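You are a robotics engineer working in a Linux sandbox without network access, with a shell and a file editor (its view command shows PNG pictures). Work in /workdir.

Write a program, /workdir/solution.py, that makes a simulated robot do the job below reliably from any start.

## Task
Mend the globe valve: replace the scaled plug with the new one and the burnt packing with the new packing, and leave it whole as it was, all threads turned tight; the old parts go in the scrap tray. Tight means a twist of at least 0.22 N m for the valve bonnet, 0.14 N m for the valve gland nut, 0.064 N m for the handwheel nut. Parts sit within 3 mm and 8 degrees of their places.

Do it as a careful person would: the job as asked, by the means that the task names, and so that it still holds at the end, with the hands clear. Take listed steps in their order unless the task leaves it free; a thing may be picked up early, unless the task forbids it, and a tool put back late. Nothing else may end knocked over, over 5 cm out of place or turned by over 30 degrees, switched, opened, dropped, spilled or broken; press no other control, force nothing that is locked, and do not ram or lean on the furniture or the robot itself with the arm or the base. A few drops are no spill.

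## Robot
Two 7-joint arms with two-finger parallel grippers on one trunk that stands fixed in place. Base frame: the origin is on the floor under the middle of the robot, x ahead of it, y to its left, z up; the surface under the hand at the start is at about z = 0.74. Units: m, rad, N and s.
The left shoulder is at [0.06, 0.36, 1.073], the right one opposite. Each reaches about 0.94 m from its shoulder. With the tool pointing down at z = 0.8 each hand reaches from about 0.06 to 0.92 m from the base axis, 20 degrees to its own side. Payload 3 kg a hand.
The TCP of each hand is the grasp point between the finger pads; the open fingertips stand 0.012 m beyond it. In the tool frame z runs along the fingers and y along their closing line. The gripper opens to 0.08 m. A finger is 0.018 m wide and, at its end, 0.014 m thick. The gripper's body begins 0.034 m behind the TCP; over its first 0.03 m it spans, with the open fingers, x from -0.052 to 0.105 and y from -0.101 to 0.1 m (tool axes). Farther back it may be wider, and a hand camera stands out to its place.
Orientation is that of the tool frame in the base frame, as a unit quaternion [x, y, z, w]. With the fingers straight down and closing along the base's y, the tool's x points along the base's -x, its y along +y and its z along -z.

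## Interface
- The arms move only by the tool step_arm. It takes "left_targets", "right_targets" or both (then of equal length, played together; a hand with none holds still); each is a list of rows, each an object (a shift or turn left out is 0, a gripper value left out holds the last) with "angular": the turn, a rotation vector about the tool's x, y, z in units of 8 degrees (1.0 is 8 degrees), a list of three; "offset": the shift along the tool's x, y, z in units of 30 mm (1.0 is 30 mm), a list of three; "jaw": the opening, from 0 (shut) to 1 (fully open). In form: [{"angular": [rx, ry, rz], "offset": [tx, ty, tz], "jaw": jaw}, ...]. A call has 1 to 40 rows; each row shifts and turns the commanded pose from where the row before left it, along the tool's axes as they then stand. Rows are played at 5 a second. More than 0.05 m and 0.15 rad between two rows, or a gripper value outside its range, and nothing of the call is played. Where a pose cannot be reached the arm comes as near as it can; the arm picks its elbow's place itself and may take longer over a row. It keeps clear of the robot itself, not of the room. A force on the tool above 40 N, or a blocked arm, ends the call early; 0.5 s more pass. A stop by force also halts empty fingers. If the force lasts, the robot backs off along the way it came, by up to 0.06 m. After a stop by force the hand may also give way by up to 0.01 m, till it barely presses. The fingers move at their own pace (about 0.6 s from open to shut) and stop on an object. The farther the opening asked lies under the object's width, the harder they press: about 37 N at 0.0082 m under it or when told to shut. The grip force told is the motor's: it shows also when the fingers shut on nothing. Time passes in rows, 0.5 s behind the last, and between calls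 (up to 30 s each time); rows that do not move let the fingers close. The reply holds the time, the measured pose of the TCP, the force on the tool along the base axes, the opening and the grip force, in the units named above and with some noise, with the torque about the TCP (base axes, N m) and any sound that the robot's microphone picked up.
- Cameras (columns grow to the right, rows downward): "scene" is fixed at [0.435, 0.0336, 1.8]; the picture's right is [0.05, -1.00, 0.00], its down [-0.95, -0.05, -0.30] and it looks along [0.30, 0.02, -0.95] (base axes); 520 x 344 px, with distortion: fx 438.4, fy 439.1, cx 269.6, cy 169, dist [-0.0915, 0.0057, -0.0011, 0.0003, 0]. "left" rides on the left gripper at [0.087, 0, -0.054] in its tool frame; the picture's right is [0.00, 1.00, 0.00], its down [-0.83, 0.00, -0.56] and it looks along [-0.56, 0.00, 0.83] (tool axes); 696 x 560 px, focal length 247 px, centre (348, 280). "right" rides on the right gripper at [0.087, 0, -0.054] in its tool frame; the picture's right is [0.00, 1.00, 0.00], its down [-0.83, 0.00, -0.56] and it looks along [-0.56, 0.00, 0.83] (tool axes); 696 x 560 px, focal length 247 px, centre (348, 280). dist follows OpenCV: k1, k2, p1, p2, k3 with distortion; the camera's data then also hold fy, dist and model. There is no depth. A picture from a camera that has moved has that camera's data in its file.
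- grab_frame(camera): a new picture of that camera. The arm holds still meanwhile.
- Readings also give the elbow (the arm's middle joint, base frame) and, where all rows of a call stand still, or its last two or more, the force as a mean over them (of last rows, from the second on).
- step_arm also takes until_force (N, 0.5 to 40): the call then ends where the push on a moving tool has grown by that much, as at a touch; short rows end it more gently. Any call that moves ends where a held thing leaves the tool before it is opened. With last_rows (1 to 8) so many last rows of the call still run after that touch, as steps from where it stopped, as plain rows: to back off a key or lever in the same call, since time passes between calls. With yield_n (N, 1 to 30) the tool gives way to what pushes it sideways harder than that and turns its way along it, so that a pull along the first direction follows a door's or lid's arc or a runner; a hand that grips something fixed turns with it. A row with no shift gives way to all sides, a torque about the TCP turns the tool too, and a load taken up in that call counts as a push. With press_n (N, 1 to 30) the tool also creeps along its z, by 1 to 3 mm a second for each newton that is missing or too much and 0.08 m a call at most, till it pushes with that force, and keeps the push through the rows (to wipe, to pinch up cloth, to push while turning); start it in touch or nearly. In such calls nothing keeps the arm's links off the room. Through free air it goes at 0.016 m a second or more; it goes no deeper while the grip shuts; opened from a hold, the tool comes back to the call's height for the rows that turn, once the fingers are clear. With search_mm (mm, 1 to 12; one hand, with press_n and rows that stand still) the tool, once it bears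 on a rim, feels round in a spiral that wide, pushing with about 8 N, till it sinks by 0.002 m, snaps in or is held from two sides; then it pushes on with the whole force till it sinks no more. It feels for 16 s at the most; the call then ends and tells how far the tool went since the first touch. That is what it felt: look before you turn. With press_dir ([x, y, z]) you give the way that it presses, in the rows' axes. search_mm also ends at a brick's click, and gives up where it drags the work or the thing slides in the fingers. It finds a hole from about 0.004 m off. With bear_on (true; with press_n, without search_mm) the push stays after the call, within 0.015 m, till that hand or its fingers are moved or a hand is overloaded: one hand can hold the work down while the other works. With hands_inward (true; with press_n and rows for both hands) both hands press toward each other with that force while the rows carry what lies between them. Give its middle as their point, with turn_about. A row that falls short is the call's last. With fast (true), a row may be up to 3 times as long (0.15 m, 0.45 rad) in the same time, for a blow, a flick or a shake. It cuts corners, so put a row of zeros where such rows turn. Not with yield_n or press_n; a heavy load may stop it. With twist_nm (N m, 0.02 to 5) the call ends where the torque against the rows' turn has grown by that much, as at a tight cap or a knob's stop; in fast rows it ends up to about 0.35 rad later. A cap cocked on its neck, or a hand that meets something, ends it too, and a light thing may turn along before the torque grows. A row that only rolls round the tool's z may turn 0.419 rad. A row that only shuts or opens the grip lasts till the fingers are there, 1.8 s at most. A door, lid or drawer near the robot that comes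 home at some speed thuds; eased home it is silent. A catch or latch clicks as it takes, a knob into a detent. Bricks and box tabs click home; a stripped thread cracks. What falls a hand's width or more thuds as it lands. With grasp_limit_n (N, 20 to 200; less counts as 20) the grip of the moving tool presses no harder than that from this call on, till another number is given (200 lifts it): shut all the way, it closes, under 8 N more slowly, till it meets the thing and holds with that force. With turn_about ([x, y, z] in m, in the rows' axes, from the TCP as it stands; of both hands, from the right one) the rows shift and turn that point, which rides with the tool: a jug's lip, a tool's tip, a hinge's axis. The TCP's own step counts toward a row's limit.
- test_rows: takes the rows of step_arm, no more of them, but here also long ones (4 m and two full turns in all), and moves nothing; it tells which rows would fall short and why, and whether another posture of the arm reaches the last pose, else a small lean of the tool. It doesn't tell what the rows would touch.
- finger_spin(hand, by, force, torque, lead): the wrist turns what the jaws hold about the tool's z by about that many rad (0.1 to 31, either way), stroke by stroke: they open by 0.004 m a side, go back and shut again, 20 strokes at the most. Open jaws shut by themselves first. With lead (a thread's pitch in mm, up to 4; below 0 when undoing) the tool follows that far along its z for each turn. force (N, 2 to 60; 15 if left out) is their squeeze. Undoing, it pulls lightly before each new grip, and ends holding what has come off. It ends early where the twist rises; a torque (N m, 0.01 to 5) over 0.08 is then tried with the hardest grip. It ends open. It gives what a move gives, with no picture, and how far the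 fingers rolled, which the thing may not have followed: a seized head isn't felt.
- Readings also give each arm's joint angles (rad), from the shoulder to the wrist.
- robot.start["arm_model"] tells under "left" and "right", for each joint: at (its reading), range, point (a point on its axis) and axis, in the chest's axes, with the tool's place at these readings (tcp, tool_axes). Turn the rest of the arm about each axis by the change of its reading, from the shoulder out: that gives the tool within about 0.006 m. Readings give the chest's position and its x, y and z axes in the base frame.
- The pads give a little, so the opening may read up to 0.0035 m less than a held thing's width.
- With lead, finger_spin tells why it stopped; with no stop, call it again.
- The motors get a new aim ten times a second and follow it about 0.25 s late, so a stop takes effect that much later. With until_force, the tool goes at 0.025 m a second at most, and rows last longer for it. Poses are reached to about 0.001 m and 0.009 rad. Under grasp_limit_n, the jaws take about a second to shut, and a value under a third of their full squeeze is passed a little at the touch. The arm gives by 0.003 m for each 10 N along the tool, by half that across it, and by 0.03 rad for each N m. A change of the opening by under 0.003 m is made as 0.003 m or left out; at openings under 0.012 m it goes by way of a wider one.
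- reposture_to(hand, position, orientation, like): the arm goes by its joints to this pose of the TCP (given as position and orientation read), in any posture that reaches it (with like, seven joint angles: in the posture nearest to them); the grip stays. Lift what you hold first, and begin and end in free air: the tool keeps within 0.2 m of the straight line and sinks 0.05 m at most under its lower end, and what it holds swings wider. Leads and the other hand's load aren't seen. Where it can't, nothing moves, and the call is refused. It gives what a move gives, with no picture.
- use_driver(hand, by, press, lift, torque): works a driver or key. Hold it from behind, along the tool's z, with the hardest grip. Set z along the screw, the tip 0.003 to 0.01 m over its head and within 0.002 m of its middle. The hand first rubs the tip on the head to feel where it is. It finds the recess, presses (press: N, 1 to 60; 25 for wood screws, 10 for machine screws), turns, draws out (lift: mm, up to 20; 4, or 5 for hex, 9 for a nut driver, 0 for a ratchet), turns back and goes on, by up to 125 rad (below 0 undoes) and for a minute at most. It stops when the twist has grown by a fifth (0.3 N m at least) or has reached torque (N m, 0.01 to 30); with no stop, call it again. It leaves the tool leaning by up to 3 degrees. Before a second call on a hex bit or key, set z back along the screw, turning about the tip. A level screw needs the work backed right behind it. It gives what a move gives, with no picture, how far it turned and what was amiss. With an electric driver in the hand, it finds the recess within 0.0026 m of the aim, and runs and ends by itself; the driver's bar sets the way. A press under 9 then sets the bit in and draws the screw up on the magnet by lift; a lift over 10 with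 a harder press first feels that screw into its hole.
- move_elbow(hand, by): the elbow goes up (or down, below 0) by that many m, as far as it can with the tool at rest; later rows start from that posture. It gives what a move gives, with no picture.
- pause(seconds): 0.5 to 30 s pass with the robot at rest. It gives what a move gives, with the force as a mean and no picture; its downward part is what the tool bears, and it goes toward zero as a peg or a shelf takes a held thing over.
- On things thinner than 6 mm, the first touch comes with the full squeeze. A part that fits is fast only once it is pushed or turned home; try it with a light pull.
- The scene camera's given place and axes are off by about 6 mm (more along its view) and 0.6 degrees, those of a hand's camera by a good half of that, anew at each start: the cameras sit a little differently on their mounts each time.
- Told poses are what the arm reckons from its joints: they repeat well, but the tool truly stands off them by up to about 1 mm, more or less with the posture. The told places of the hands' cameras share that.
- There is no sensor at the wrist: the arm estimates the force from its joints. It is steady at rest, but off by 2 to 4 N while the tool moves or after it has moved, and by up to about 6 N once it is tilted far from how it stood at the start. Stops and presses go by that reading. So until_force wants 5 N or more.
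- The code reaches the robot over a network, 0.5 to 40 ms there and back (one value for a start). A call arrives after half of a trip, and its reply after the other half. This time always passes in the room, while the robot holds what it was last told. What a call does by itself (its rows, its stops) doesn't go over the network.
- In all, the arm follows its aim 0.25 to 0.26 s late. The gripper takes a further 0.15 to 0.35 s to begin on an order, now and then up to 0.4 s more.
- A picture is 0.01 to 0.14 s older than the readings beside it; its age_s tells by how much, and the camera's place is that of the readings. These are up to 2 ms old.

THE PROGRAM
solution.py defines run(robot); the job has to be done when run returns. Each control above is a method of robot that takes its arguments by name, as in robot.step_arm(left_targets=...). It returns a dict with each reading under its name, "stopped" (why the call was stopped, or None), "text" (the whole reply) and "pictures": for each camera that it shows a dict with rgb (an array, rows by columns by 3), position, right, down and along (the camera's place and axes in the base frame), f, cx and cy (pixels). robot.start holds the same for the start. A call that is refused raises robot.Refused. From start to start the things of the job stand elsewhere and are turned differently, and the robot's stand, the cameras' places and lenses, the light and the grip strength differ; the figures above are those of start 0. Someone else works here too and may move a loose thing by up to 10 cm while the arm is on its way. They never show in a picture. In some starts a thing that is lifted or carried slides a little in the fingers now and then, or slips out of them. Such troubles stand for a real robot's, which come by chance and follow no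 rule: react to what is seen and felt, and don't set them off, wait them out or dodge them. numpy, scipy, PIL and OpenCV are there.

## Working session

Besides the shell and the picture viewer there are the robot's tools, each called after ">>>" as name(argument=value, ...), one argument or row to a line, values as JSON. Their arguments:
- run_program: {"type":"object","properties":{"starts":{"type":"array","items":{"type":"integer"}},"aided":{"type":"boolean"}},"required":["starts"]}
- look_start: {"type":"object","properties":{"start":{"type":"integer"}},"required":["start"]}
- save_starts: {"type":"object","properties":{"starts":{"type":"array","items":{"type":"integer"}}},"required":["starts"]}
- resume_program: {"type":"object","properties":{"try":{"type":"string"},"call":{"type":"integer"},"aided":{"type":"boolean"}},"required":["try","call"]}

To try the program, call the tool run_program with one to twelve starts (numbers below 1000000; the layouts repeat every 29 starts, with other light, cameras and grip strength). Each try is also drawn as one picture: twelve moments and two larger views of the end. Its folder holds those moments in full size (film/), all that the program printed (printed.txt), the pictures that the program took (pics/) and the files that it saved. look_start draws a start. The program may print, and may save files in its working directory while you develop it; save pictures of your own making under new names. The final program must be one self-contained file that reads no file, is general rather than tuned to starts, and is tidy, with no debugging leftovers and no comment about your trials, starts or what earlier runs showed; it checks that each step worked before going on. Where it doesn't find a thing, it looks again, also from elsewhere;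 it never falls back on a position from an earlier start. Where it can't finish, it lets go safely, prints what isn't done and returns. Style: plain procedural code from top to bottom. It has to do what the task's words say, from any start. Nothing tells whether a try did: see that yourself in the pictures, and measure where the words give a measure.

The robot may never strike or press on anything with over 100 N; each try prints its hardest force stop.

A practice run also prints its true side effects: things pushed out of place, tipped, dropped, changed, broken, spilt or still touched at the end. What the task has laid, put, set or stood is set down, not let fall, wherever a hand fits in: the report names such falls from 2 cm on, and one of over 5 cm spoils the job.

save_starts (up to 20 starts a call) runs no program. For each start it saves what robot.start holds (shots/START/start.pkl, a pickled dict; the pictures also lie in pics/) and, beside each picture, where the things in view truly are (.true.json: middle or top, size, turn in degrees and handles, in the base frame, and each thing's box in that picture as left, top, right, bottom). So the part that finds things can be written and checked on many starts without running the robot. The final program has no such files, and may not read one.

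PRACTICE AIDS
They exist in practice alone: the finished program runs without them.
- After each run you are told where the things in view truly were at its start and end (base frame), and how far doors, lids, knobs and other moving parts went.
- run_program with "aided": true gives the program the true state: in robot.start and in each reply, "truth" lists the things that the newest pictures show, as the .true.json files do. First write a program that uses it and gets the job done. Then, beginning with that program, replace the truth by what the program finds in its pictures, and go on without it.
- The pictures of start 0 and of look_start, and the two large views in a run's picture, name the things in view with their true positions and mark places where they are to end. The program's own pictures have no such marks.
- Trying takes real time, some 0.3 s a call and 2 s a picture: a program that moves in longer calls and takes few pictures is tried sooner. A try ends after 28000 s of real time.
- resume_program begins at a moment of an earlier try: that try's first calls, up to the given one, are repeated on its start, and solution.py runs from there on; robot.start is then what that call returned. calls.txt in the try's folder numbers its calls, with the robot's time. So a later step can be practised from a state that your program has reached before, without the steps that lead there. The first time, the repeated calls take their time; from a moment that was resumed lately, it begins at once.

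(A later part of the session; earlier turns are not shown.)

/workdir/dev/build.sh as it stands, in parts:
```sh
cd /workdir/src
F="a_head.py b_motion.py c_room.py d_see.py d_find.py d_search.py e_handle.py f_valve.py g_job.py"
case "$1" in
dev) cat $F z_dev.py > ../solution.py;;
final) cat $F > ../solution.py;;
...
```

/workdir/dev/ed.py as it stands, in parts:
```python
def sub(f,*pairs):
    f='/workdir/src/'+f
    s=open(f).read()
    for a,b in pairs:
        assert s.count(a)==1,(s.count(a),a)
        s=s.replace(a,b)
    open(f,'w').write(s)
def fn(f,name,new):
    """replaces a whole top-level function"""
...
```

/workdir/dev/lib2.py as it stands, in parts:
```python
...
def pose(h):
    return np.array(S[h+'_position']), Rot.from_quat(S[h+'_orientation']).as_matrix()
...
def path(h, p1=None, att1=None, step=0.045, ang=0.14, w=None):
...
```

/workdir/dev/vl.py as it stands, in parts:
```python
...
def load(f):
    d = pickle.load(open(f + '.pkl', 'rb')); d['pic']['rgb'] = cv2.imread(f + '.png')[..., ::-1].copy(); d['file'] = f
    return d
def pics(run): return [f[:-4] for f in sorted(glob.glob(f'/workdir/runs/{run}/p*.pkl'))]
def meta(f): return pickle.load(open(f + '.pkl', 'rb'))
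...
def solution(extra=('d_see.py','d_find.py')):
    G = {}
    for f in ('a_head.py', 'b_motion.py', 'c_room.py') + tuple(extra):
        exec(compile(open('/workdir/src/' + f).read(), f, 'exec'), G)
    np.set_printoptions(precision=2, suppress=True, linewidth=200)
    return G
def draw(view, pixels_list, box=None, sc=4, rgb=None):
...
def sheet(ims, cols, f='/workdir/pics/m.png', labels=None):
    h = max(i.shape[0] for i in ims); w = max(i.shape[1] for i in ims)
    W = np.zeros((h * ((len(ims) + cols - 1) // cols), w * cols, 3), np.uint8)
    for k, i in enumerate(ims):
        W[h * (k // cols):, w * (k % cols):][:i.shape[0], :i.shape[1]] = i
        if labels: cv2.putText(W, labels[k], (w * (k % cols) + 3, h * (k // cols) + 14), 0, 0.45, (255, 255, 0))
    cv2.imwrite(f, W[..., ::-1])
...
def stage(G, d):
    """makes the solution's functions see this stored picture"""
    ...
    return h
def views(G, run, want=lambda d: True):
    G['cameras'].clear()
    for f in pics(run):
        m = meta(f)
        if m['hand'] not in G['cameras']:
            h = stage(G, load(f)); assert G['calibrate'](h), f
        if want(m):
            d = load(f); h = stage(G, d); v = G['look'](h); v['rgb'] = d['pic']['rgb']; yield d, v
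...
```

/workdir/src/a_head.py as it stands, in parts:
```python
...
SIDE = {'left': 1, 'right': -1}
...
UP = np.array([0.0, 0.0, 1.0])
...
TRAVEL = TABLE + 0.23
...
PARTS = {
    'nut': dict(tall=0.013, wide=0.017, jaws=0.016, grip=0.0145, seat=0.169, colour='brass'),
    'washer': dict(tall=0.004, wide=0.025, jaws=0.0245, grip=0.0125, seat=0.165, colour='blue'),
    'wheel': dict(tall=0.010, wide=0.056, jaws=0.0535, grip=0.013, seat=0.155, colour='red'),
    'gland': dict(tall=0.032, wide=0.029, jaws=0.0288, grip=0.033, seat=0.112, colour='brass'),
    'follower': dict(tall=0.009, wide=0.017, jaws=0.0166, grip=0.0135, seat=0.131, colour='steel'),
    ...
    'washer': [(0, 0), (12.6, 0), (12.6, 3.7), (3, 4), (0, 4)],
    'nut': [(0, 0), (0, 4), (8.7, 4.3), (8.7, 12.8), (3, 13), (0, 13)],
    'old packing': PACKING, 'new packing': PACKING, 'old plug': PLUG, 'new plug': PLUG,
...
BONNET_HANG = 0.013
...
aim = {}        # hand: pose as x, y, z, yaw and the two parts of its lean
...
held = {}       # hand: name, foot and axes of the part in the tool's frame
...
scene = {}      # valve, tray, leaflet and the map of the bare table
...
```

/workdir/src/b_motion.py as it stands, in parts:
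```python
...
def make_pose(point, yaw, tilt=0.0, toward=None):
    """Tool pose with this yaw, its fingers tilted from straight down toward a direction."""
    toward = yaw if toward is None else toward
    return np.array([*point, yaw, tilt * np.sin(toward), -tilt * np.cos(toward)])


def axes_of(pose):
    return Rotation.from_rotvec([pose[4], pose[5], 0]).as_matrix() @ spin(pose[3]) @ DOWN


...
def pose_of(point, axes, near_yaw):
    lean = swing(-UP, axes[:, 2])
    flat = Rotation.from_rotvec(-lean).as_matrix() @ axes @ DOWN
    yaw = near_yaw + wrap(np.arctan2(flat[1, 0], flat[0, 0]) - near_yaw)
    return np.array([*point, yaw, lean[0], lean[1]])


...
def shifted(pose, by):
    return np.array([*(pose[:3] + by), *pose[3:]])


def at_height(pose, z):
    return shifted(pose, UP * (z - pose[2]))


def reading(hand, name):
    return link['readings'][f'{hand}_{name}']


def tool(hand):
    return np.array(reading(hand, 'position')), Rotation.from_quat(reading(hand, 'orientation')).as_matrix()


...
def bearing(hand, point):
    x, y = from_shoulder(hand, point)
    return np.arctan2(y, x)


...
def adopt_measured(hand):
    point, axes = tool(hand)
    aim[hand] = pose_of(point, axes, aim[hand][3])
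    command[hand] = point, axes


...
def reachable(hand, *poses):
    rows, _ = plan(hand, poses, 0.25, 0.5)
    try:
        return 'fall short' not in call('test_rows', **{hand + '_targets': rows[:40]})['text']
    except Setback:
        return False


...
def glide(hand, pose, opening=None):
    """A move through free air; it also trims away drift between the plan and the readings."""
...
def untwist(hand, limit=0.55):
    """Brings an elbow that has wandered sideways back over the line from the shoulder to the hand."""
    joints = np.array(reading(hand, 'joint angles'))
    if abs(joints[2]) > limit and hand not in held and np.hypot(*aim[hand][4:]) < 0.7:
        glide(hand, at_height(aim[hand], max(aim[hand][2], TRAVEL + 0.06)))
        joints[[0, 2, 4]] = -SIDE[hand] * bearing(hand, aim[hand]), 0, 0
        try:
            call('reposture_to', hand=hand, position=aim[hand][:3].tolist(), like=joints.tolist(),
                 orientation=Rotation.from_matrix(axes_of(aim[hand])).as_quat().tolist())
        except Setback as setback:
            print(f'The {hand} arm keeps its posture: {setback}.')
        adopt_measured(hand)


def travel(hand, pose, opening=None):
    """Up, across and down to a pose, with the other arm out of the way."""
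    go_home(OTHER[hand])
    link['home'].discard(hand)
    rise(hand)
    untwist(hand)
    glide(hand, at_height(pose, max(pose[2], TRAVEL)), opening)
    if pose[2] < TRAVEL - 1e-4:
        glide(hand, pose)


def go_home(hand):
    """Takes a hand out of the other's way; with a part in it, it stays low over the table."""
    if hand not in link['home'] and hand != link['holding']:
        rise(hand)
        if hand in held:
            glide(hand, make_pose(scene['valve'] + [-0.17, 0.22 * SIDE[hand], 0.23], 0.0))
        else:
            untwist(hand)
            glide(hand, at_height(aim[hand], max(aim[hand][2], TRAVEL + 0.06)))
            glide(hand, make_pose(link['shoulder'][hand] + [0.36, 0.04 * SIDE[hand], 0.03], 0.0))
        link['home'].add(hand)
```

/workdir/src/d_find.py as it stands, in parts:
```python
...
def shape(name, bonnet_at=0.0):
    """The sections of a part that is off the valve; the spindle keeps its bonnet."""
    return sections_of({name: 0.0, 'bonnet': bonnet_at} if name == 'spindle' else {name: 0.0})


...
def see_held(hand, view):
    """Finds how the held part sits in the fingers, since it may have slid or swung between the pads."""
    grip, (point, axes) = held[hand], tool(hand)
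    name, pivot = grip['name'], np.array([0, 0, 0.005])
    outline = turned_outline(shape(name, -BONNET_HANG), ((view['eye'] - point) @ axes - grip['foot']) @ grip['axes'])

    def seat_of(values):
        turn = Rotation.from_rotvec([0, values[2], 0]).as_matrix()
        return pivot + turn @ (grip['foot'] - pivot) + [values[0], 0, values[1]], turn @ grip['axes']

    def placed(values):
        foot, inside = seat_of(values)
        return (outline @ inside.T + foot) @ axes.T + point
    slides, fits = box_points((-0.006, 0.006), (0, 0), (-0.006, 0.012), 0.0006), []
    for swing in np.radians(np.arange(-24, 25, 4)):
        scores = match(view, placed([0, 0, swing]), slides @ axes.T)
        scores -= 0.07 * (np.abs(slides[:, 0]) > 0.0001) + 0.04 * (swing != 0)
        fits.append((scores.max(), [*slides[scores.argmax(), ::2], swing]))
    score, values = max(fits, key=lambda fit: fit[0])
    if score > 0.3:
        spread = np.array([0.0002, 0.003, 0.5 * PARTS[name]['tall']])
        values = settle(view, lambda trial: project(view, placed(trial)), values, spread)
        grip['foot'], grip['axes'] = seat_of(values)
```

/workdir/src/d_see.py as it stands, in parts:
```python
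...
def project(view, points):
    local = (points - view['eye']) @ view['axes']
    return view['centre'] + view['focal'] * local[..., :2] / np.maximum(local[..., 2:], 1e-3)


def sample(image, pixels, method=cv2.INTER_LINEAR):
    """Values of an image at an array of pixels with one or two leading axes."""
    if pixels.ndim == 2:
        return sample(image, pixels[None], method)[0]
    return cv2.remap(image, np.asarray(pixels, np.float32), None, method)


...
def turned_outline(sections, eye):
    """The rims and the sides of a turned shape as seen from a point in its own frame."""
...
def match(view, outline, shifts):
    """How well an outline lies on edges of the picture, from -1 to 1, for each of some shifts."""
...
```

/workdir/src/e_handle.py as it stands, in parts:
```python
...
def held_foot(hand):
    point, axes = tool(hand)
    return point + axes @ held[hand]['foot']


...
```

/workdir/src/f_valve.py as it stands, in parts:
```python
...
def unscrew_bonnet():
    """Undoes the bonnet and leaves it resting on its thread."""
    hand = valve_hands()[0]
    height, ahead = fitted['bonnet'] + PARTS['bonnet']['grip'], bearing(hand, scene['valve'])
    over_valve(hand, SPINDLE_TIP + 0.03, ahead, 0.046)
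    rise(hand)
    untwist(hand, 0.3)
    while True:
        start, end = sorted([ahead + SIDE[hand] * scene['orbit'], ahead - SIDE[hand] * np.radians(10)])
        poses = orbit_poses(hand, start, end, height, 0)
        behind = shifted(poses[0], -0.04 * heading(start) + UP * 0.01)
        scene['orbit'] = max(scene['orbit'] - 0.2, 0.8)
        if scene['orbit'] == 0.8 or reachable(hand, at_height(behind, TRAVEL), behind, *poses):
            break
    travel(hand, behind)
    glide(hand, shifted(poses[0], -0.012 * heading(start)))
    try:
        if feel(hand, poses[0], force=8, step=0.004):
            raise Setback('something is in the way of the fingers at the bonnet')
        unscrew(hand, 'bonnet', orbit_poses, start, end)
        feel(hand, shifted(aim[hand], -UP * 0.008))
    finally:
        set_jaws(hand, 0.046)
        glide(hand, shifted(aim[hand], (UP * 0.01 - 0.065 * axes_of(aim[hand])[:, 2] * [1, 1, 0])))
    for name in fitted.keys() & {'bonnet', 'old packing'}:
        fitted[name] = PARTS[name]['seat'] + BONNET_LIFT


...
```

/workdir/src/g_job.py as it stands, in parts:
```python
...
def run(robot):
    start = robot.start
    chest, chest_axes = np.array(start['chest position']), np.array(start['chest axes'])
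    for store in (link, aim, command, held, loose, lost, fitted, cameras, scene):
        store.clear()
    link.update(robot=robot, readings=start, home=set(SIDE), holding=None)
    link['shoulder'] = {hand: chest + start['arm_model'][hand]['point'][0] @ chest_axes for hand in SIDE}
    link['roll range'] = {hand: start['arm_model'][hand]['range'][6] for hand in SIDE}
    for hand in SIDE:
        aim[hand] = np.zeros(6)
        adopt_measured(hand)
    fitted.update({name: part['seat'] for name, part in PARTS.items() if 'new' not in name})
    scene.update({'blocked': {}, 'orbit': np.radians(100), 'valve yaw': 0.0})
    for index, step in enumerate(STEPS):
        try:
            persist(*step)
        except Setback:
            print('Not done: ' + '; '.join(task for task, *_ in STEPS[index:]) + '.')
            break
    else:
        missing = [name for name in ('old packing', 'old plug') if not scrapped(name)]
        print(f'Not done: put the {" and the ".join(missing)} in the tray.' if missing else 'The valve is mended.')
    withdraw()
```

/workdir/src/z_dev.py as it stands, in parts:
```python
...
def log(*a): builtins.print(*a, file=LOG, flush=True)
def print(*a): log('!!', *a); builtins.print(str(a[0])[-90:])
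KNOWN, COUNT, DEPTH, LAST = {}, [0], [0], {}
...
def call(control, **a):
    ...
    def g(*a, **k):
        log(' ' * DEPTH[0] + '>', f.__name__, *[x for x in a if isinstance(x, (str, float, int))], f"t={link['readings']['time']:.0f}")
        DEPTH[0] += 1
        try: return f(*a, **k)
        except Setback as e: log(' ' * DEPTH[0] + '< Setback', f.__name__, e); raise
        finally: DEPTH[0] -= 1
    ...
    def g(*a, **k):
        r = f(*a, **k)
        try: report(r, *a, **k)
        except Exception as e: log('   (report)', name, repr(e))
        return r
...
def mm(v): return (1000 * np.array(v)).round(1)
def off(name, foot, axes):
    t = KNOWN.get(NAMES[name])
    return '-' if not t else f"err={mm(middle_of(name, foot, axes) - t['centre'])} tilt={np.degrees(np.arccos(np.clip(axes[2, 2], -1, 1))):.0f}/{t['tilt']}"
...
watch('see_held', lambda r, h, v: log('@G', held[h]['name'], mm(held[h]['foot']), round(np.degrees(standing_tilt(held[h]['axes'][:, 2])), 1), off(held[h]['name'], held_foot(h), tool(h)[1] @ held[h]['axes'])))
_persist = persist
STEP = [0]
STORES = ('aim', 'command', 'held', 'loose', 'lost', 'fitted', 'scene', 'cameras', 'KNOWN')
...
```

>>> run_program(
  starts=[1,24],
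  aided=true,
)

```text
start 1: the program ran to its end; ended at 377 s after 233 calls; force stops 0; side effects: none; picture: runs/034_start1/film.png
truly, at the start (base frame, m): new plug middle [0.574, 0.22, 0.774], turned 75.0 degrees; new packing middle [0.648, 0.367, 0.745], turned 31.0 degrees; red handwheel middle [0.635, -0.02, 0.9], turned -90.0 degrees; wheel washer middle [0.635, -0.02, 0.907], turned -90.0 degrees; valve bonnet middle [0.635, -0.02, 0.836], turned -90.0 degrees; valve gland nut middle [0.635, -0.02, 0.868], turned -90.0 degrees; handwheel nut middle [0.635, -0.02, 0.916], turned -90.0 degrees; globe scrap top [0.661, -0.273, 0.744], turned -114.0 degrees; scrap tray middle [0.661, -0.273, 0.751], turned -114.0 degrees; valve spares board middle [0.622, 0.217, 0.75], turned -85.0 degrees; globe valve body middle [0.635, -0.02, 0.781], turned -90.0 degrees
truly, at the end (base frame, m): new plug middle [0.574, 0.22, 0.774], turned 75.0 degrees; new packing middle [0.648, 0.367, 0.745], turned 31.0 degrees; valve spindle middle [0.635, -0.02, 0.87], turned -89.0 degrees; gland follower middle [0.446, -0.01, 0.744], turned -78.0 degrees; red handwheel middle [0.506, -0.109, 0.745], turned -91.0 degrees; wheel washer middle [0.506, -0.109, 0.752], turned -121.0 degrees; valve bonnet middle [0.635, -0.019, 0.842], turned -2.0 degrees; valve gland nut middle [0.507, 0.032, 0.756], turned -69.0 degrees; handwheel nut middle [0.508, -0.039, 0.746], turned -7.0 degrees; burnt packing middle [0.635, -0.019, 0.872], turned -7.0 degrees; globe valve body middle [0.635, -0.019, 0.781], turned -90.0 degrees; globe valve leaflet middle [0.886, -0.049, 0.873], turned -84.0 degrees; scrap tray middle [0.661, -0.273, 0.751], turned -114.0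 degrees; valve spares board middle [0.622, 0.217, 0.75], turned -85.0 degrees
 while trying to scrap the burnt packing: the right arm did not get through: out of reach.
 while trying to scrap the burnt packing: the right arm did not get through: out of reach.
 while trying to scrap the burnt packing: the right arm did not get through: out of reach.
 while trying to scrap the burnt packing: the right arm did not get through: out of reach.
 while trying to scrap the burnt packing: the right arm did not get through: out of reach.
 while trying to scrap the burnt packing: the right arm did not get through: out of reach.
bonnet; line up the spindle; fit the handwheel; fit the washer; tighten the handwheel nut.
Setback while drawing back: the right arm did not get through: out of reach.
Setback while drawing back: the right arm did not get through: out of reach.
Setback while drawing back: the right arm did not get through: out of reach.

start 24: the program ran to its end; ended at 171 s after 118 calls; force stops 0; side effects: globe wheel is still touched; picture: runs/034_start24/film.png
truly, at the start (base frame, m): new plug middle [0.823, 0.229, 0.753], turned 172.0 degrees; new packing middle [0.572, 0.085, 0.745], turned -3.0 degrees; red handwheel middle [0.735, 0.03, 0.9], turned -90.0 degrees; wheel washer middle [0.735, 0.03, 0.907], turned -90.0 degrees; valve bonnet middle [0.735, 0.03, 0.836], turned -90.0 degrees; valve gland nut middle [0.735, 0.03, 0.868], turned -90.0 degrees; handwheel nut middle [0.735, 0.03, 0.916], turned -90.0 degrees; globe scrap top [0.719, -0.182, 0.744], turned -129.0 degrees
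truly, at the end (base frame, m): new plug middle [0.823, 0.229, 0.753], turned 172.0 degrees; new packing middle [0.572, 0.085, 0.745], turned -3.0 degrees; valve spindle middle [0.735, 0.03, 0.87], turned -89.0 degrees; red handwheel middle [0.735, 0.03, 0.9], turned -89.0 degrees; wheel washer middle [0.735, 0.03, 0.907], turned -88.0 degrees; valve bonnet middle [0.735, 0.03, 0.836], turned -90.0 degrees; valve gland nut middle [0.735, 0.03, 0.868], turned -90.0 degrees; handwheel nut middle [0.735, 0.03, 0.921], turned 177.0 degrees; globe scrap top [0.719, -0.182, 0.744], turned -129.0 degrees; globe valve body middle [0.735, 0.03, 0.781], turned -90.0 degrees; scrap tray middle [0.719, -0.182, 0.751], turned -129.0 degrees; globe valve leaflet middle [1.012, 0.042, 0.873], turned -91.0 degrees; valve spares board middle [0.751, 0.312, 0.75], turned -76.0 degrees
Setback while trying to take off the handwheel nut: the nut slipped in the fingers.
ile trying to take off the handwheel nut: the right arm did not get through: out of reach.
ile trying to take off the handwheel nut: the right arm did not get through: out of reach.
ile trying to take off the handwheel nut: the right arm did not get through: out of reach.
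ile trying to take off the handwheel nut: the right arm did not get through: out of reach.
ile trying to take off the handwheel nut: the right arm did not get through: out of reach.
bonnet; line up the spindle; fit the handwheel; fit the washer; tighten the handwheel nut.
Setback while drawing back: the right arm did not get through: out of reach.
Setback while drawing back: the right arm did not get through: out of reach.
Setback while drawing back: the right arm did not get through: out of reach.
```

```bash
cd /workdir; grep "^@" runs/034_start1/log.txt | cut -c1-200; grep -n "out of reach" -B9 runs/034_start1/log.txt | head -16 | cut -c1-230; echo; grep "^@" runs/034_start24/log.txt | cut -c1-200; grep -n "slipped" -B14 -A12 runs/034_start24/log.txt | head -34| cut -c1-230
```

```text
@Y 0.51 1 0.0
@Y 0.54 0 0.0
@F 0.79 (array([ 0.7951, -0.0562,  0.74  ]), np.float64(0.10471975511965978)) [0.886, -0.049, 0.873]
@T True (array([ 0.6631, -0.2724,  0.74  ]), np.float64(1.1519173063162575)) [0.661, -0.273, 0.751]
@P new plug [(0.49, 0.575, 0.222, 0), (0.28, 0.672, 0.269, 0), (0.26, 0.607, -0.303, 0), (0.26, 0.603, 0.264, 0)]
@L new plug True [0.57] err=[-0.5  0.7 -0. ] tilt=0/0 0.749
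@P new packing [(0.75, 0.648, 0.368, 0), (0.38, 0.774, 0.148, 90), (0.33, 0.916, -0.261, 90), (0.31, 0.797, -0.118, 90)]
@L new packing True [0.82] err=[-0.6  0.7  0.5] tilt=0/0 0.74
@V 0.49 [ 0.6346 -0.0205] [-0.4 -0.5]
@V 0.58 [ 0.6344 -0.0197] [-0.6  0.3]
@G nut [ 3.8  0.  11.8] -0.1 err=[-3.4 -0.3  2.4] tilt=0/0
@L nut True [0.78] err=[-0.7  0.5  0.5] tilt=0/0 0.74
@V 0.62 [ 0.6344 -0.0197] [-0.6  0.3]
@G wheel [ 1.7  0.  13.1] 0.2 err=[-0.9  0.2  0.4] tilt=0/0
@L wheel True [0.78] err=[-0.8  0.3  0. ] tilt=0/0 0.74
@V 0.56 [ 0.6351 -0.0194] [0.1 0.6]
@G gland [ 1.1  0.  31.9] -0.6 err=[1.2 1.4 1.4] tilt=0/0
@L gland True [0.78] err=[-0.1  0.4  0. ] tilt=0/0 0.74
@V 0.5 [ 0.6352 -0.0195] [0.2 0.5]
@G follower [-0.   0.  13.7] -4.0 err=[-0.4  0.3 -0.2] tilt=4/0
@L follower True [0.73] err=[-0.8  0.1  0.5] tilt=0/0 0.74
@V 0.53 [ 0.6354 -0.0197] [0.4 0.3]
245-  #220 [364] r step n=4  p=[ 0.6334 -0.0216  0.862 ] yaw=221 t=38 d=[ 0.2  0.1 -0.5] F=[-0.4, 1.1, -1.0] Mz=-0.25 w=0.0285 q3=0.1 q7=-1.5
246- #221 [366] r step n=4 {'until_force': 6} p=[ 0.634  -0.0207  0.8586] yaw=221 t=38 d=[0.8 1.  4.1] F=[-0.2, 1.3, 0.9] Mz=-0.2 w=0.0285 q3=0.1 q7=-1.5
247-      | stopped in row 4 (right hand): touch
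248- #222 [367] r step n=1  p=[ 0.6337 -0.0222  0.8586] yaw=221 t=38 d=[ 0.5 -0.5  0. ] F=[-1.0, 0.2, 2.8] Mz=-0.25 w=0.0454 q3=0.1 q7=-1.5
249- #223 [368] r step n=1  p=[ 0.6026 -0.0472  0.8686] yaw=221 t=38 d=[-0.2  0.6  0. ] F=[-0.2, -0.9, 2.2] Mz=-0.04 w=0.0454 q3=0.4 q7=-1.4
250-=== step 7 scrap the burnt packing call=223 t=368
251-> lift_off right old packing t=368
252-  #224 [369] r step n=2  p=[ 0.6024 -0.048   0.97  ] yaw=221 t=38 d=[-0.4 -0.2  0. ] F=[-0.9, 0.6, 1.1] Mz=-0.35 w=0.0454 q3=-0.3 q7=-1.1
253-  #225 [371] r step n=12  p=[ 0.6088 -0.042   0.968 ] yaw=31 t=0 d=[-26.6 -22.3  -2. ] F=[-1.6, 0.3, 1.0] Mz=-0.19 w=0.0346 q3=-0.1 q7=0.3
254:       | right hand out of reach, approached as far as the arm can: row 3 (row 3: joint 5, 6 at its end (1 is at the shoulder); short by 0.003 m and 0.052 rad)
255: < Setback lift_off the right arm did not get through: out of reach
256:!! Setback while trying to scrap the burnt packing: the right arm did not get through: out of reach.
257-> make_safe t=371
258- > release_wheel t=371
259-> lift_off right old packing t=371
260-  #226 [372] r step n=9  p=[ 0.6082 -0.0416  0.9671] yaw=31 t=0 d=[-27.2 -21.9  -2.9] F=[0.2, 0.3, 0.0] Mz=-0.21 w=0.0346 q3=-0.1 q7=0.4

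@Y 0.47 0 0.0
@Y 0.53 0 0.0
@F 0.77 (array([0.9198, 0.0452, 0.74  ]), np.float64(-0.017453292519943295)) [1.012, 0.042, 0.873]
@T True (array([ 0.7175, -0.1828,  0.74  ]), np.float64(0.8901179185171081)) [0.719, -0.182, 0.751]
@P new plug [(0.31, 0.791, 0.369, 0), (0.3, 0.724, 0.355, 0), (0.27, 0.662, -0.195, 0), (0.24, 0.823, 0.23, 80)]
@L new plug True [0.24, 0.52, 0.12, 0.24, 0.06] err=[ 1.5 -2.2 -0.5] tilt=78/79 0.74
@P new packing [(0.84, 0.572, 0.085, 0), (0.33, 0.935, 0.245, 90), (0.31, 0.929, -0.147, 0), (0.2, 0.744, -0.059, 90)]
@L new packing True [0.81] err=[ 0.2 -0.7  0.5] tilt=0/0 0.74
@V 0.4 [0.734  0.0309] [-1.   0.9]
@V 0.62 [0.7341 0.0293] [-0.9 -0.7]
80-   #75 [127] r step n=14  p=[0.7347 0.0295 0.9283] yaw=-57 t=0 d=[0.6 0.2 0.5] F=[0.5, -0.3, 1.5] Mz=-0.09 w=0.0162 q3=0.0 q7=1.5
81-   #76 [130] r step n=13  p=[0.7341 0.0297 0.9285] yaw=222 t=0 d=[-0.   0.4  0.2] F=[1.8, -0.4, 2.3] Mz=0.03 w=0.0162 q3=0.7 q7=-3.1
82-   #77 [131] r step n=4  p=[0.7344 0.0294 0.9302] yaw=222 t=0 d=[ 0.3  0.1 -2.6] F=[1.5, -0.6, -6.6] Mz=-0.07 w=0.0162 q3=0.7 q7=-3.1
83-   #78 [132] r step n=1  p=[0.7343 0.0297 0.9285] yaw=222 t=0 d=[0.2 0.4 0.2] F=[-0.1, -0.7, -1.2] Mz=-0.15 w=0.0162 q3=0.7 q7=-3.1
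84-   #79 [136] r step n=14  p=[0.7342 0.0294 0.928 ] yaw=-57 t=0 d=[ 0.1  0.1 -0.3] F=[2.5, 0.0, 0.2] Mz=-0.05 w=0.0162 q3=-0.0 q7=1.5
85-   #80 [139] r step n=13  p=[0.7341 0.0291 0.9281] yaw=222 t=0 d=[-0.  -0.2 -0.2] F=[1.2, -0.5, -1.3] Mz=-0.08 w=0.0162 q3=0.7 q7=-3.1
86-   #81 [141] r step n=4  p=[0.7341 0.029  0.9323] yaw=222 t=0 d=[-0.  -0.3 -0.5] F=[0.8, -0.9, -2.0] Mz=-0.16 w=0.0162 q3=0.7 q7=-3.1
87-  #82 [141] r step n=1  p=[0.7341 0.0289 0.9323] yaw=222 t=0 d=[-0.  -0.4 -0.5] F=[0.9, -0.9, -2.1] Mz=-0.15 w=0.0162 q3=0.7 q7=-3.1
88- > draw_off right t=141
89-   #83 [142] r step n=2 {'until_force': 14} p=[0.7338 0.029  0.9378] yaw=222 t=0 d=[-0.3 -0.3 -0.7] F=[1.1, -0.5, -1.7] Mz=-0.15 w=0.0162 q3=0.7 q7=-3.1
90-> release_wheel t=142
91-  #84 [143] r step n=1  p=[0.7345 0.029  0.9689] yaw=222 t=0 d=[ 0.4 -0.3 -1.1] F=[1.6, 0.6, -1.3] Mz=-0.15 w=0.0168 q3=0.7 q7=-3.1
92-  #85 [144] r step n=13  p=[0.7297 0.0243 0.9696] yaw=0 t=0 d=[165.6 215.   -0.4] F=[0.5, 0.9, -1.1] Mz=-0.08 w=0.0 q3=0.7 q7=-3.1
93-       | stopped in row 1 (right hand): the held thing left the tool; the commanded pose is now the measured one
94: < Setback release_wheel the nut slipped in the fingers
95:!! Setback while trying to take off the handwheel nut: the nut slipped in the fingers.
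96-> make_safe t=144
97-  #86 [145] r step n=1  p=[0.7299 0.0244 0.9695] yaw=-143 t=0 d=[ 0.2  0.1 -0.1] F=[0.5, 1.0, -1.3] Mz=-0.12 w=0.0182 q3=0.7 q7=-3.1
98- > release_wheel t=145
99-   #87 [146] r step n=2  p=[0.7299 0.024  1.0301] yaw=-143 t=0 d=[ 0.2 -0.3  0.1] F=[1.2, 0.3, 0.3] Mz=0.02 w=0.0182 q3=0.7 q7=-3.1
100-   #88 [147] r repo n=0  p=[0.7298 0.0243 1.03  ] yaw=-143 t=0 d=[0.1 0.  0. ] F=[0.3, -0.8, -1.9] Mz=-0.17 w=0.0182 q3=0.2 q7=-3.2
101-   #89 [148] r step n=1  p=[0.7299 0.0241 1.0297] yaw=-143 t=0 d=[ 0.1 -0.2 -0.3] F=[0.0, -0.5, -1.8] Mz=-0.13 w=0.0182 q3=0.2 q7=-3.2
102-   #90 [151] r step n=9  p=[ 0.6063 -0.1458  1.059 ] yaw=0 t=0 d=[186.  254.1 -44.2] F=[0.7, 0.1, -0.2] Mz=-0.09 w=0.0182 q3=2.0 q7=-3.6
103-        | right hand out of reach, approached as far as the arm can: row 4 (row 4: joint 7 at its end (1 is at the shoulder); short by 0.023 m and 0.105 rad)
104-  < Setback release_wheel the right arm did not get through: out of reach
105- < Setback make_safe the right arm did not get through: out of reach
106-!! Setback while trying to take off the handwheel nut: the right arm did not get through: out of reach.
107-> make_safe t=151
```

```bash
cd /workdir; python - <<'E'
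s=open('dev/vl.py').read()
s=s.replace("def views(G, run,","""def get(G, run, n):
    d = load(f'/workdir/runs/{run}/p{n:04d}' if isinstance(n, int) else n); h = stage(G, d)
    G['cameras'].update(d['cameras']); G['lost'].clear(); G['lost'].update(d['lost']); G['link']['shoulder'] = d['shoulder']
    v = G['look'](h); v['rgb'] = d['pic']['rgb']; return d, v
def views(G, run,""")
open('dev/vl.py','w').write(s)
E
cat > dev/t6.py <<'E'
import sys; sys.path.insert(0,'/workdir/dev')
import vl, numpy as np, cv2
G=vl.solution(); globals().update({k:v for k,v in G.items() if not k.startswith('__')})
ims=[];lab=[]
for run in sys.argv[1:]:
  for f in vl.pics(run):
    m=vl.meta(f)
    if m['hand'] in m['held']:
        d,v=vl.get(G,run,f); h=d['hand']; g=held[h]; p,A=tool(h); n=g['name']
        O=turned_outline(shape(n,-BONNET_HANG),((v['eye']-p)@A-g['foot'])@g['axes']); W=(O@g['axes'].T+g['foot'])@A.T+p
        P=project(v,W); c=P.reshape(-1,2); box=[*(c.min(0)-12).astype(int),*(c.max(0)+12).astype(int)]; sc=300//(box[2]-box[0])
        P=P[sample(v['clear'],P.mean(1))>0.5]
        ims+= [vl.draw(v,[P[:0]],box,sc),vl.draw(v,[P],box,sc)]; lab+=[n,f'{match(v,W,np.zeros((1,3)))[0]:.2f}']
vl.sheet(ims[:16],4,labels=lab)
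E
python dev/t6.py 034_start1
```

```text
(no output)
```

View /workdir/pics/m.png

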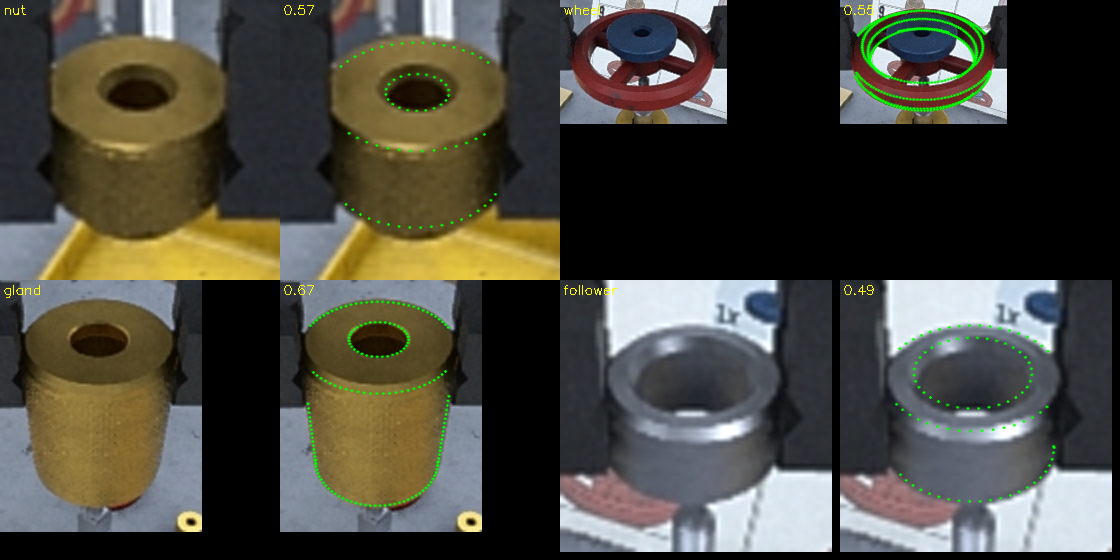

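```bash
cd /workdir; python - <<'E'
import sys; sys.path.insert(0,'/workdir/dev')
from ed import *
sub('a_head.py',("[(0, 0), (0, 4), (8.7, 4.3), (8.7, 12.8), (3, 13), (0, 13)]","[(0, 0), (0, 3), (8.8, 3.2), (8.8, 13), (3.8, 13.2), (0, 13.2)]"))
sub('d_find.py',("0.07 * (np.abs(slides[:, 0]) > 0.0001) + 0.04 * (swing != 0)","0.14 * (np.abs(slides[:, 0]) > 0.0001) + 0.001 / PARTS[name]['tall'] * (swing != 0)"))
sub('b_motion.py',("    aim[hand] = pose_of(point, axes, aim[hand][3])\n","    aim[hand] = pose_of(point, axes, bearing(hand, point) + SIDE[hand] * reading(hand, 'joint angles')[6])\n"),
("""    untwist(hand)
    glide(hand, at_height(pose, max(pose[2], TRAVEL)), opening)
""","""    cross(hand, at_height(pose, max(pose[2], TRAVEL)), opening)
"""),
("""            glide(hand, make_pose(scene['valve'] + [-0.17""","""            cross(hand, make_pose(scene['valve'] + [-0.17"""),
("""            untwist(hand)
            glide(hand, at_height(aim[hand], max(aim[hand][2], TRAVEL + 0.06)))
            glide(hand, make_pose(link""","""            glide(hand, at_height(aim[hand], max(aim[hand][2], TRAVEL + 0.06)))
            cross(hand, make_pose(link"""))
fn('b_motion.py','untwist','''def reposture(hand, pose):
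    """Goes by the joints to a place high over a pose, with the elbow over the line from shoulder to hand."""
    height, ahead = max(aim[hand][2], pose[2], TRAVEL + 0.08), bearing(hand, pose)
    if aim[hand][2] < height - 0.01 and reachable(hand, at_height(aim[hand], height)):
        glide(hand, at_height(aim[hand], height))
    call('reposture_to', hand=hand, position=[*pose[:2].tolist(), float(height)],
         orientation=Rotation.from_matrix(axes_of(pose)).as_quat().tolist(),
         like=np.array([-SIDE[hand] * ahead, 0.4, 0, 1.5, 0, 1.2, SIDE[hand] * (pose[3] - ahead)]).tolist())
    adopt_measured(hand)


def untwist(hand, limit=0.55):
    """Straightens an arm whose elbow has wandered sideways, if it can be done."""
    if abs(reading(hand, 'joint angles')[2]) > limit and hand not in held and np.hypot(*aim[hand][4:]) < 0.3:
        try:
            reposture(hand, aim[hand])
        except Setback as setback:
            print(f'The {hand} arm keeps its posture: {setback}.')


def cross(hand, pose, opening=None):
    """A move high over the table; by the joints if the arm cannot follow the straight line."""
    untwist(hand)
    if not reachable(hand, pose):
        reposture(hand, pose)
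    glide(hand, pose, opening)
''')
sub('g_job.py',("        aim[hand] = np.zeros(6)\n",""))
sub('f_valve.py',("""[:, 2] * [1, 1, 0])))
""","""[:, 2] * [1, 1, 0])))
        glide(hand, make_pose([*aim[hand][:2], TRAVEL], aim[hand][3]))
"""),("shifted(aim[hand], (UP * 0.01 - 0.065 * axes_of(aim[hand])[:, 2] * [1, 1, 0]))","shifted(aim[hand], UP * 0.01 - 0.065 * axes_of(aim[hand])[:, 2] * [1, 1, 0])"))
sub('z_dev.py',("_persist = persist\n","""_see_held = see_held
def see_held(h, v):
    log('@g', held[h]['name'], mm(held[h]['foot']), off(held[h]['name'], held_foot(h), tool(h)[1] @ held[h]['axes'])); _see_held(h, v)
_persist = persist
"""),("def print(*a): log('!!', *a); builtins.print(str(a[0])[-90:])","def print(*a): log('!!', *a)"))
E
cat > dev/sum.sh <<'E'
cd /workdir; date; for d in runs/$1_*; do echo == $d $(grep "=== step" $d/log.txt | tail -1 | sed 's/=== step \([0-9]*\).* t=/\1:/'); grep -n "!!\|Error\|refused" $d/log.txt | sed 's/!! Setback while trying to//' | head -${2:-6} | cut -c1-170; done
E
sh dev/build.sh dev
```

```text
unused {'time', 'os'}
lines 1617 long []
```

>>> run_program(
  starts=[1,24,12,18,25,20],
  aided=true,
)

```text
start 1: the program ran to its end; ended at 896 s after 610 calls; force stops 0; side effects: none; picture: runs/035_start1/film.png
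truly, at the start (base frame, m): new plug middle [0.574, 0.22, 0.774], turned 75.0 degrees; new packing middle [0.648, 0.367, 0.745], turned 31.0 degrees; red handwheel middle [0.635, -0.02, 0.9], turned -90.0 degrees; wheel washer middle [0.635, -0.02, 0.907], turned -90.0 degrees; valve bonnet middle [0.635, -0.02, 0.836], turned -90.0 degrees; valve gland nut middle [0.635, -0.02, 0.868], turned -90.0 degrees; handwheel nut middle [0.635, -0.02, 0.916], turned -90.0 degrees; globe scrap top [0.661, -0.273, 0.744], turned -114.0 degrees; scrap tray middle [0.661, -0.273, 0.751], turned -114.0 degrees; valve spares board middle [0.622, 0.217, 0.75], turned -85.0 degrees; globe valve body middle [0.635, -0.02, 0.781], turned -90.0 degrees
truly, at the end (base frame, m): valve spindle middle [0.635, -0.019, 0.87], turned -92.0 degrees; red handwheel middle [0.636, -0.019, 0.9], turned -87.0 degrees; wheel washer middle [0.636, -0.019, 0.907], turned -74.0 degrees; valve bonnet middle [0.635, -0.019, 0.836], turned -4.0 degrees; valve gland nut middle [0.635, -0.019, 0.868], turned 144.0 degrees; handwheel nut middle [0.636, -0.019, 0.916], turned 158.0 degrees; scaled plug middle [0.652, -0.291, 0.769], turned -113.0 degrees; burnt packing middle [0.668, -0.255, 0.749], turned -37.0 degrees; globe scrap top [0.661, -0.273, 0.744], turned -114.0 degrees; scrap tray middle [0.661, -0.273, 0.751], turned -114.0 degrees

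start 24: the program ran to its end; ended at 970 s after 635 calls; force stops 0; side effects: none; picture: runs/035_start24/film.png
truly, at the start (base frame, m): new plug middle [0.823, 0.229, 0.753], turned 172.0 degrees; new packing middle [0.572, 0.085, 0.745], turned -3.0 degrees; red handwheel middle [0.735, 0.03, 0.9], turned -90.0 degrees; wheel washer middle [0.735, 0.03, 0.907], turned -90.0 degrees; valve bonnet middle [0.735, 0.03, 0.836], turned -90.0 degrees; valve gland nut middle [0.735, 0.03, 0.868], turned -90.0 degrees; handwheel nut middle [0.735, 0.03, 0.916], turned -90.0 degrees; globe scrap top [0.719, -0.182, 0.744], turned -129.0 degrees
truly, at the end (base frame, m): valve spindle middle [0.736, 0.031, 0.87], turned -92.0 degrees; red handwheel middle [0.736, 0.032, 0.9], turned -92.0 degrees; wheel washer middle [0.736, 0.032, 0.907], turned -93.0 degrees; valve bonnet middle [0.736, 0.031, 0.836], turned 21.0 degrees; valve gland nut middle [0.736, 0.031, 0.868], turned 53.0 degrees; handwheel nut middle [0.736, 0.031, 0.916], turned 159.0 degrees; scaled plug middle [0.708, -0.2, 0.769], turned -105.0 degrees; burnt packing middle [0.727, -0.167, 0.749], turned -7.0 degrees; globe scrap top [0.719, -0.182, 0.744], turned -129.0 degrees

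start 12: the program ran to its end; ended at 693 s after 565 calls; force stops 0; side effects: none; picture: runs/035_start12/film.png
truly, at the start (base frame, m): new plug middle [0.744, 0.284, 0.765], turned -152.0 degrees; new packing middle [0.884, 0.23, 0.749], turned 89.0 degrees; red handwheel middle [0.735, -0.07, 0.9], turned -90.0 degrees; wheel washer middle [0.735, -0.07, 0.907], turned -90.0 degrees; valve bonnet middle [0.735, -0.07, 0.836], turned -90.0 degrees; valve gland nut middle [0.735, -0.07, 0.868], turned -90.0 degrees; handwheel nut middle [0.735, -0.07, 0.916], turned -90.0 degrees; globe scrap top [0.704, -0.282, 0.744], turned -73.0 degrees; valve spares board middle [0.766, 0.165, 0.75], turned -93.0 degrees
truly, at the end (base frame, m): new packing middle [0.884, 0.23, 0.749], turned 89.0 degrees; valve spindle middle [0.734, -0.07, 0.87], turned -89.0 degrees; gland follower middle [0.534, -0.11, 0.744], turned -102.0 degrees; red handwheel middle [0.605, -0.02, 0.745], turned -81.0 degrees; wheel washer middle [0.604, -0.02, 0.752], turned -82.0 degrees; valve bonnet middle [0.734, -0.069, 0.842], turned -14.0 degrees; valve gland nut middle [0.606, -0.16, 0.756], turned -39.0 degrees; handwheel nut middle [0.602, -0.091, 0.746], turned 118.0 degrees; scaled plug middle [0.707, -0.301, 0.769], turned -109.0 degrees; burnt packing middle [0.694, -0.264, 0.749], turned -23.0 degrees; globe scrap top [0.704, -0.282, 0.744], turned -73.0 degrees

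start 18: the program ran to its end; ended at 733 s after 588 calls; force stops 0; side effects: none; picture: runs/035_start18/film.png
truly, at the start (base frame, m): new plug middle [0.831, 0.306, 0.765], turned -101.0 degrees; new packing middle [0.84, 0.29, 0.745], turned 157.0 degrees; red handwheel middle [0.785, -0.07, 0.9], turned -90.0 degrees; wheel washer middle [0.785, -0.07, 0.907], turned -90.0 degrees; valve bonnet middle [0.785, -0.07, 0.836], turned -90.0 degrees; valve gland nut middle [0.785, -0.07, 0.868], turned -90.0 degrees; handwheel nut middle [0.785, -0.07, 0.916], turned -90.0 degrees; globe scrap top [0.753, -0.339, 0.744], turned -79.0 degrees; valve spares board middle [0.793, 0.173, 0.75], turned -86.0 degrees; scrap tray middle [0.753, -0.339, 0.751], turned -79.0 degrees
truly, at the end (base frame, m): new plug middle [0.597, -0.113, 0.75], turned 145.0 degrees; new packing middle [0.84, 0.29, 0.745], turned 157.0 degrees; valve spindle middle [0.656, -0.238, 0.786], turned -99.0 degrees; gland follower middle [0.584, -0.101, 0.744], turned -101.0 degrees; red handwheel middle [0.656, -0.02, 0.745], turned -82.0 degrees; wheel washer middle [0.655, -0.02, 0.752], turned -83.0 degrees; valve bonnet middle [0.656, -0.238, 0.764], turned -42.0 degrees; valve gland nut middle [0.655, -0.161, 0.756], turned -56.0 degrees; handwheel nut middle [0.667, -0.097, 0.746], turned 112.0 degrees; scaled plug middle [0.755, -0.36, 0.769], turned -112.0 degrees; burnt packing middle [0.744, -0.319, 0.749], turned -57.0 degrees; globe scrap top [0.753, -0.339, 0.744], turned -79.0 degrees

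start 25: the program ran to its end; ended at 961 s after 660 calls; force stops 0; side effects: none; picture: runs/035_start25/film.png
truly, at the start (base frame, m): new plug middle [0.603, 0.105, 0.753], turned -12.0 degrees; new packing middle [0.695, 0.105, 0.754], turned 59.0 degrees; red handwheel middle [0.635, -0.07, 0.9], turned -90.0 degrees; wheel washer middle [0.635, -0.07, 0.907], turned -90.0 degrees; valve bonnet middle [0.635, -0.07, 0.836], turned -90.0 degrees; valve gland nut middle [0.635, -0.07, 0.868], turned -90.0 degrees; handwheel nut middle [0.635, -0.07, 0.916], turned -90.0 degrees; globe scrap top [0.648, -0.301, 0.744], turned -70.0 degrees; scrap tray middle [0.648, -0.301, 0.751], turned -70.0 degrees; valve spares board middle [0.631, 0.196, 0.75], turned -108.0 degrees
truly, at the end (base frame, m): valve spindle middle [0.634, -0.069, 0.87], turned -90.0 degrees; red handwheel middle [0.635, -0.069, 0.9], turned -90.0 degrees; wheel washer middle [0.635, -0.068, 0.907], turned -125.0 degrees; valve bonnet middle [0.634, -0.069, 0.836], turned -4.0 degrees; valve gland nut middle [0.634, -0.069, 0.868], turned 80.0 degrees; handwheel nut middle [0.634, -0.069, 0.916], turned 157.0 degrees; scaled plug middle [0.653, -0.322, 0.769], turned -113.0 degrees; burnt packing middle [0.641, -0.284, 0.749], turned -29.0 degrees; globe scrap top [0.648, -0.301, 0.744], turned -70.0 degrees; scrap tray middle [0.648, -0.301, 0.751], turned -70.0 degrees

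start 20: the program ran to its end; ended at 961 s after 651 calls; force stops 0; side effects: none; picture: runs/035_start20/film.png
truly, at the start (base frame, m): new plug middle [0.758, 0.151, 0.765], turned -65.0 degrees; new packing middle [0.793, 0.376, 0.749], turned -24.0 degrees; red handwheel middle [0.685, 0.03, 0.9], turned -90.0 degrees; wheel washer middle [0.685, 0.03, 0.907], turned -90.0 degrees; valve bonnet middle [0.685, 0.03, 0.836], turned -90.0 degrees; valve gland nut middle [0.685, 0.03, 0.868], turned -90.0 degrees; handwheel nut middle [0.685, 0.03, 0.916], turned -90.0 degrees; globe scrap top [0.704, -0.181, 0.744], turned -88.0 degrees; scrap tray middle [0.704, -0.181, 0.751], turned -88.0 degrees; globe valve body middle [0.685, 0.03, 0.781], turned -90.0 degrees
truly, at the end (base frame, m): valve spindle middle [0.684, 0.029, 0.87], turned -91.0 degrees; red handwheel middle [0.684, 0.03, 0.9], turned -89.0 degrees; wheel washer middle [0.684, 0.029, 0.907], turned -79.0 degrees; valve bonnet middle [0.684, 0.03, 0.836], turned 58.0 degrees; valve gland nut middle [0.684, 0.03, 0.868], turned 55.0 degrees; handwheel nut middle [0.684, 0.029, 0.916], turned 163.0 degrees; scaled plug middle [0.705, -0.203, 0.769], turned -109.0 degrees; burnt packing middle [0.699, -0.163, 0.749], turned 28.0 degrees; globe scrap top [0.704, -0.181, 0.744], turned -88.0 degrees
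```

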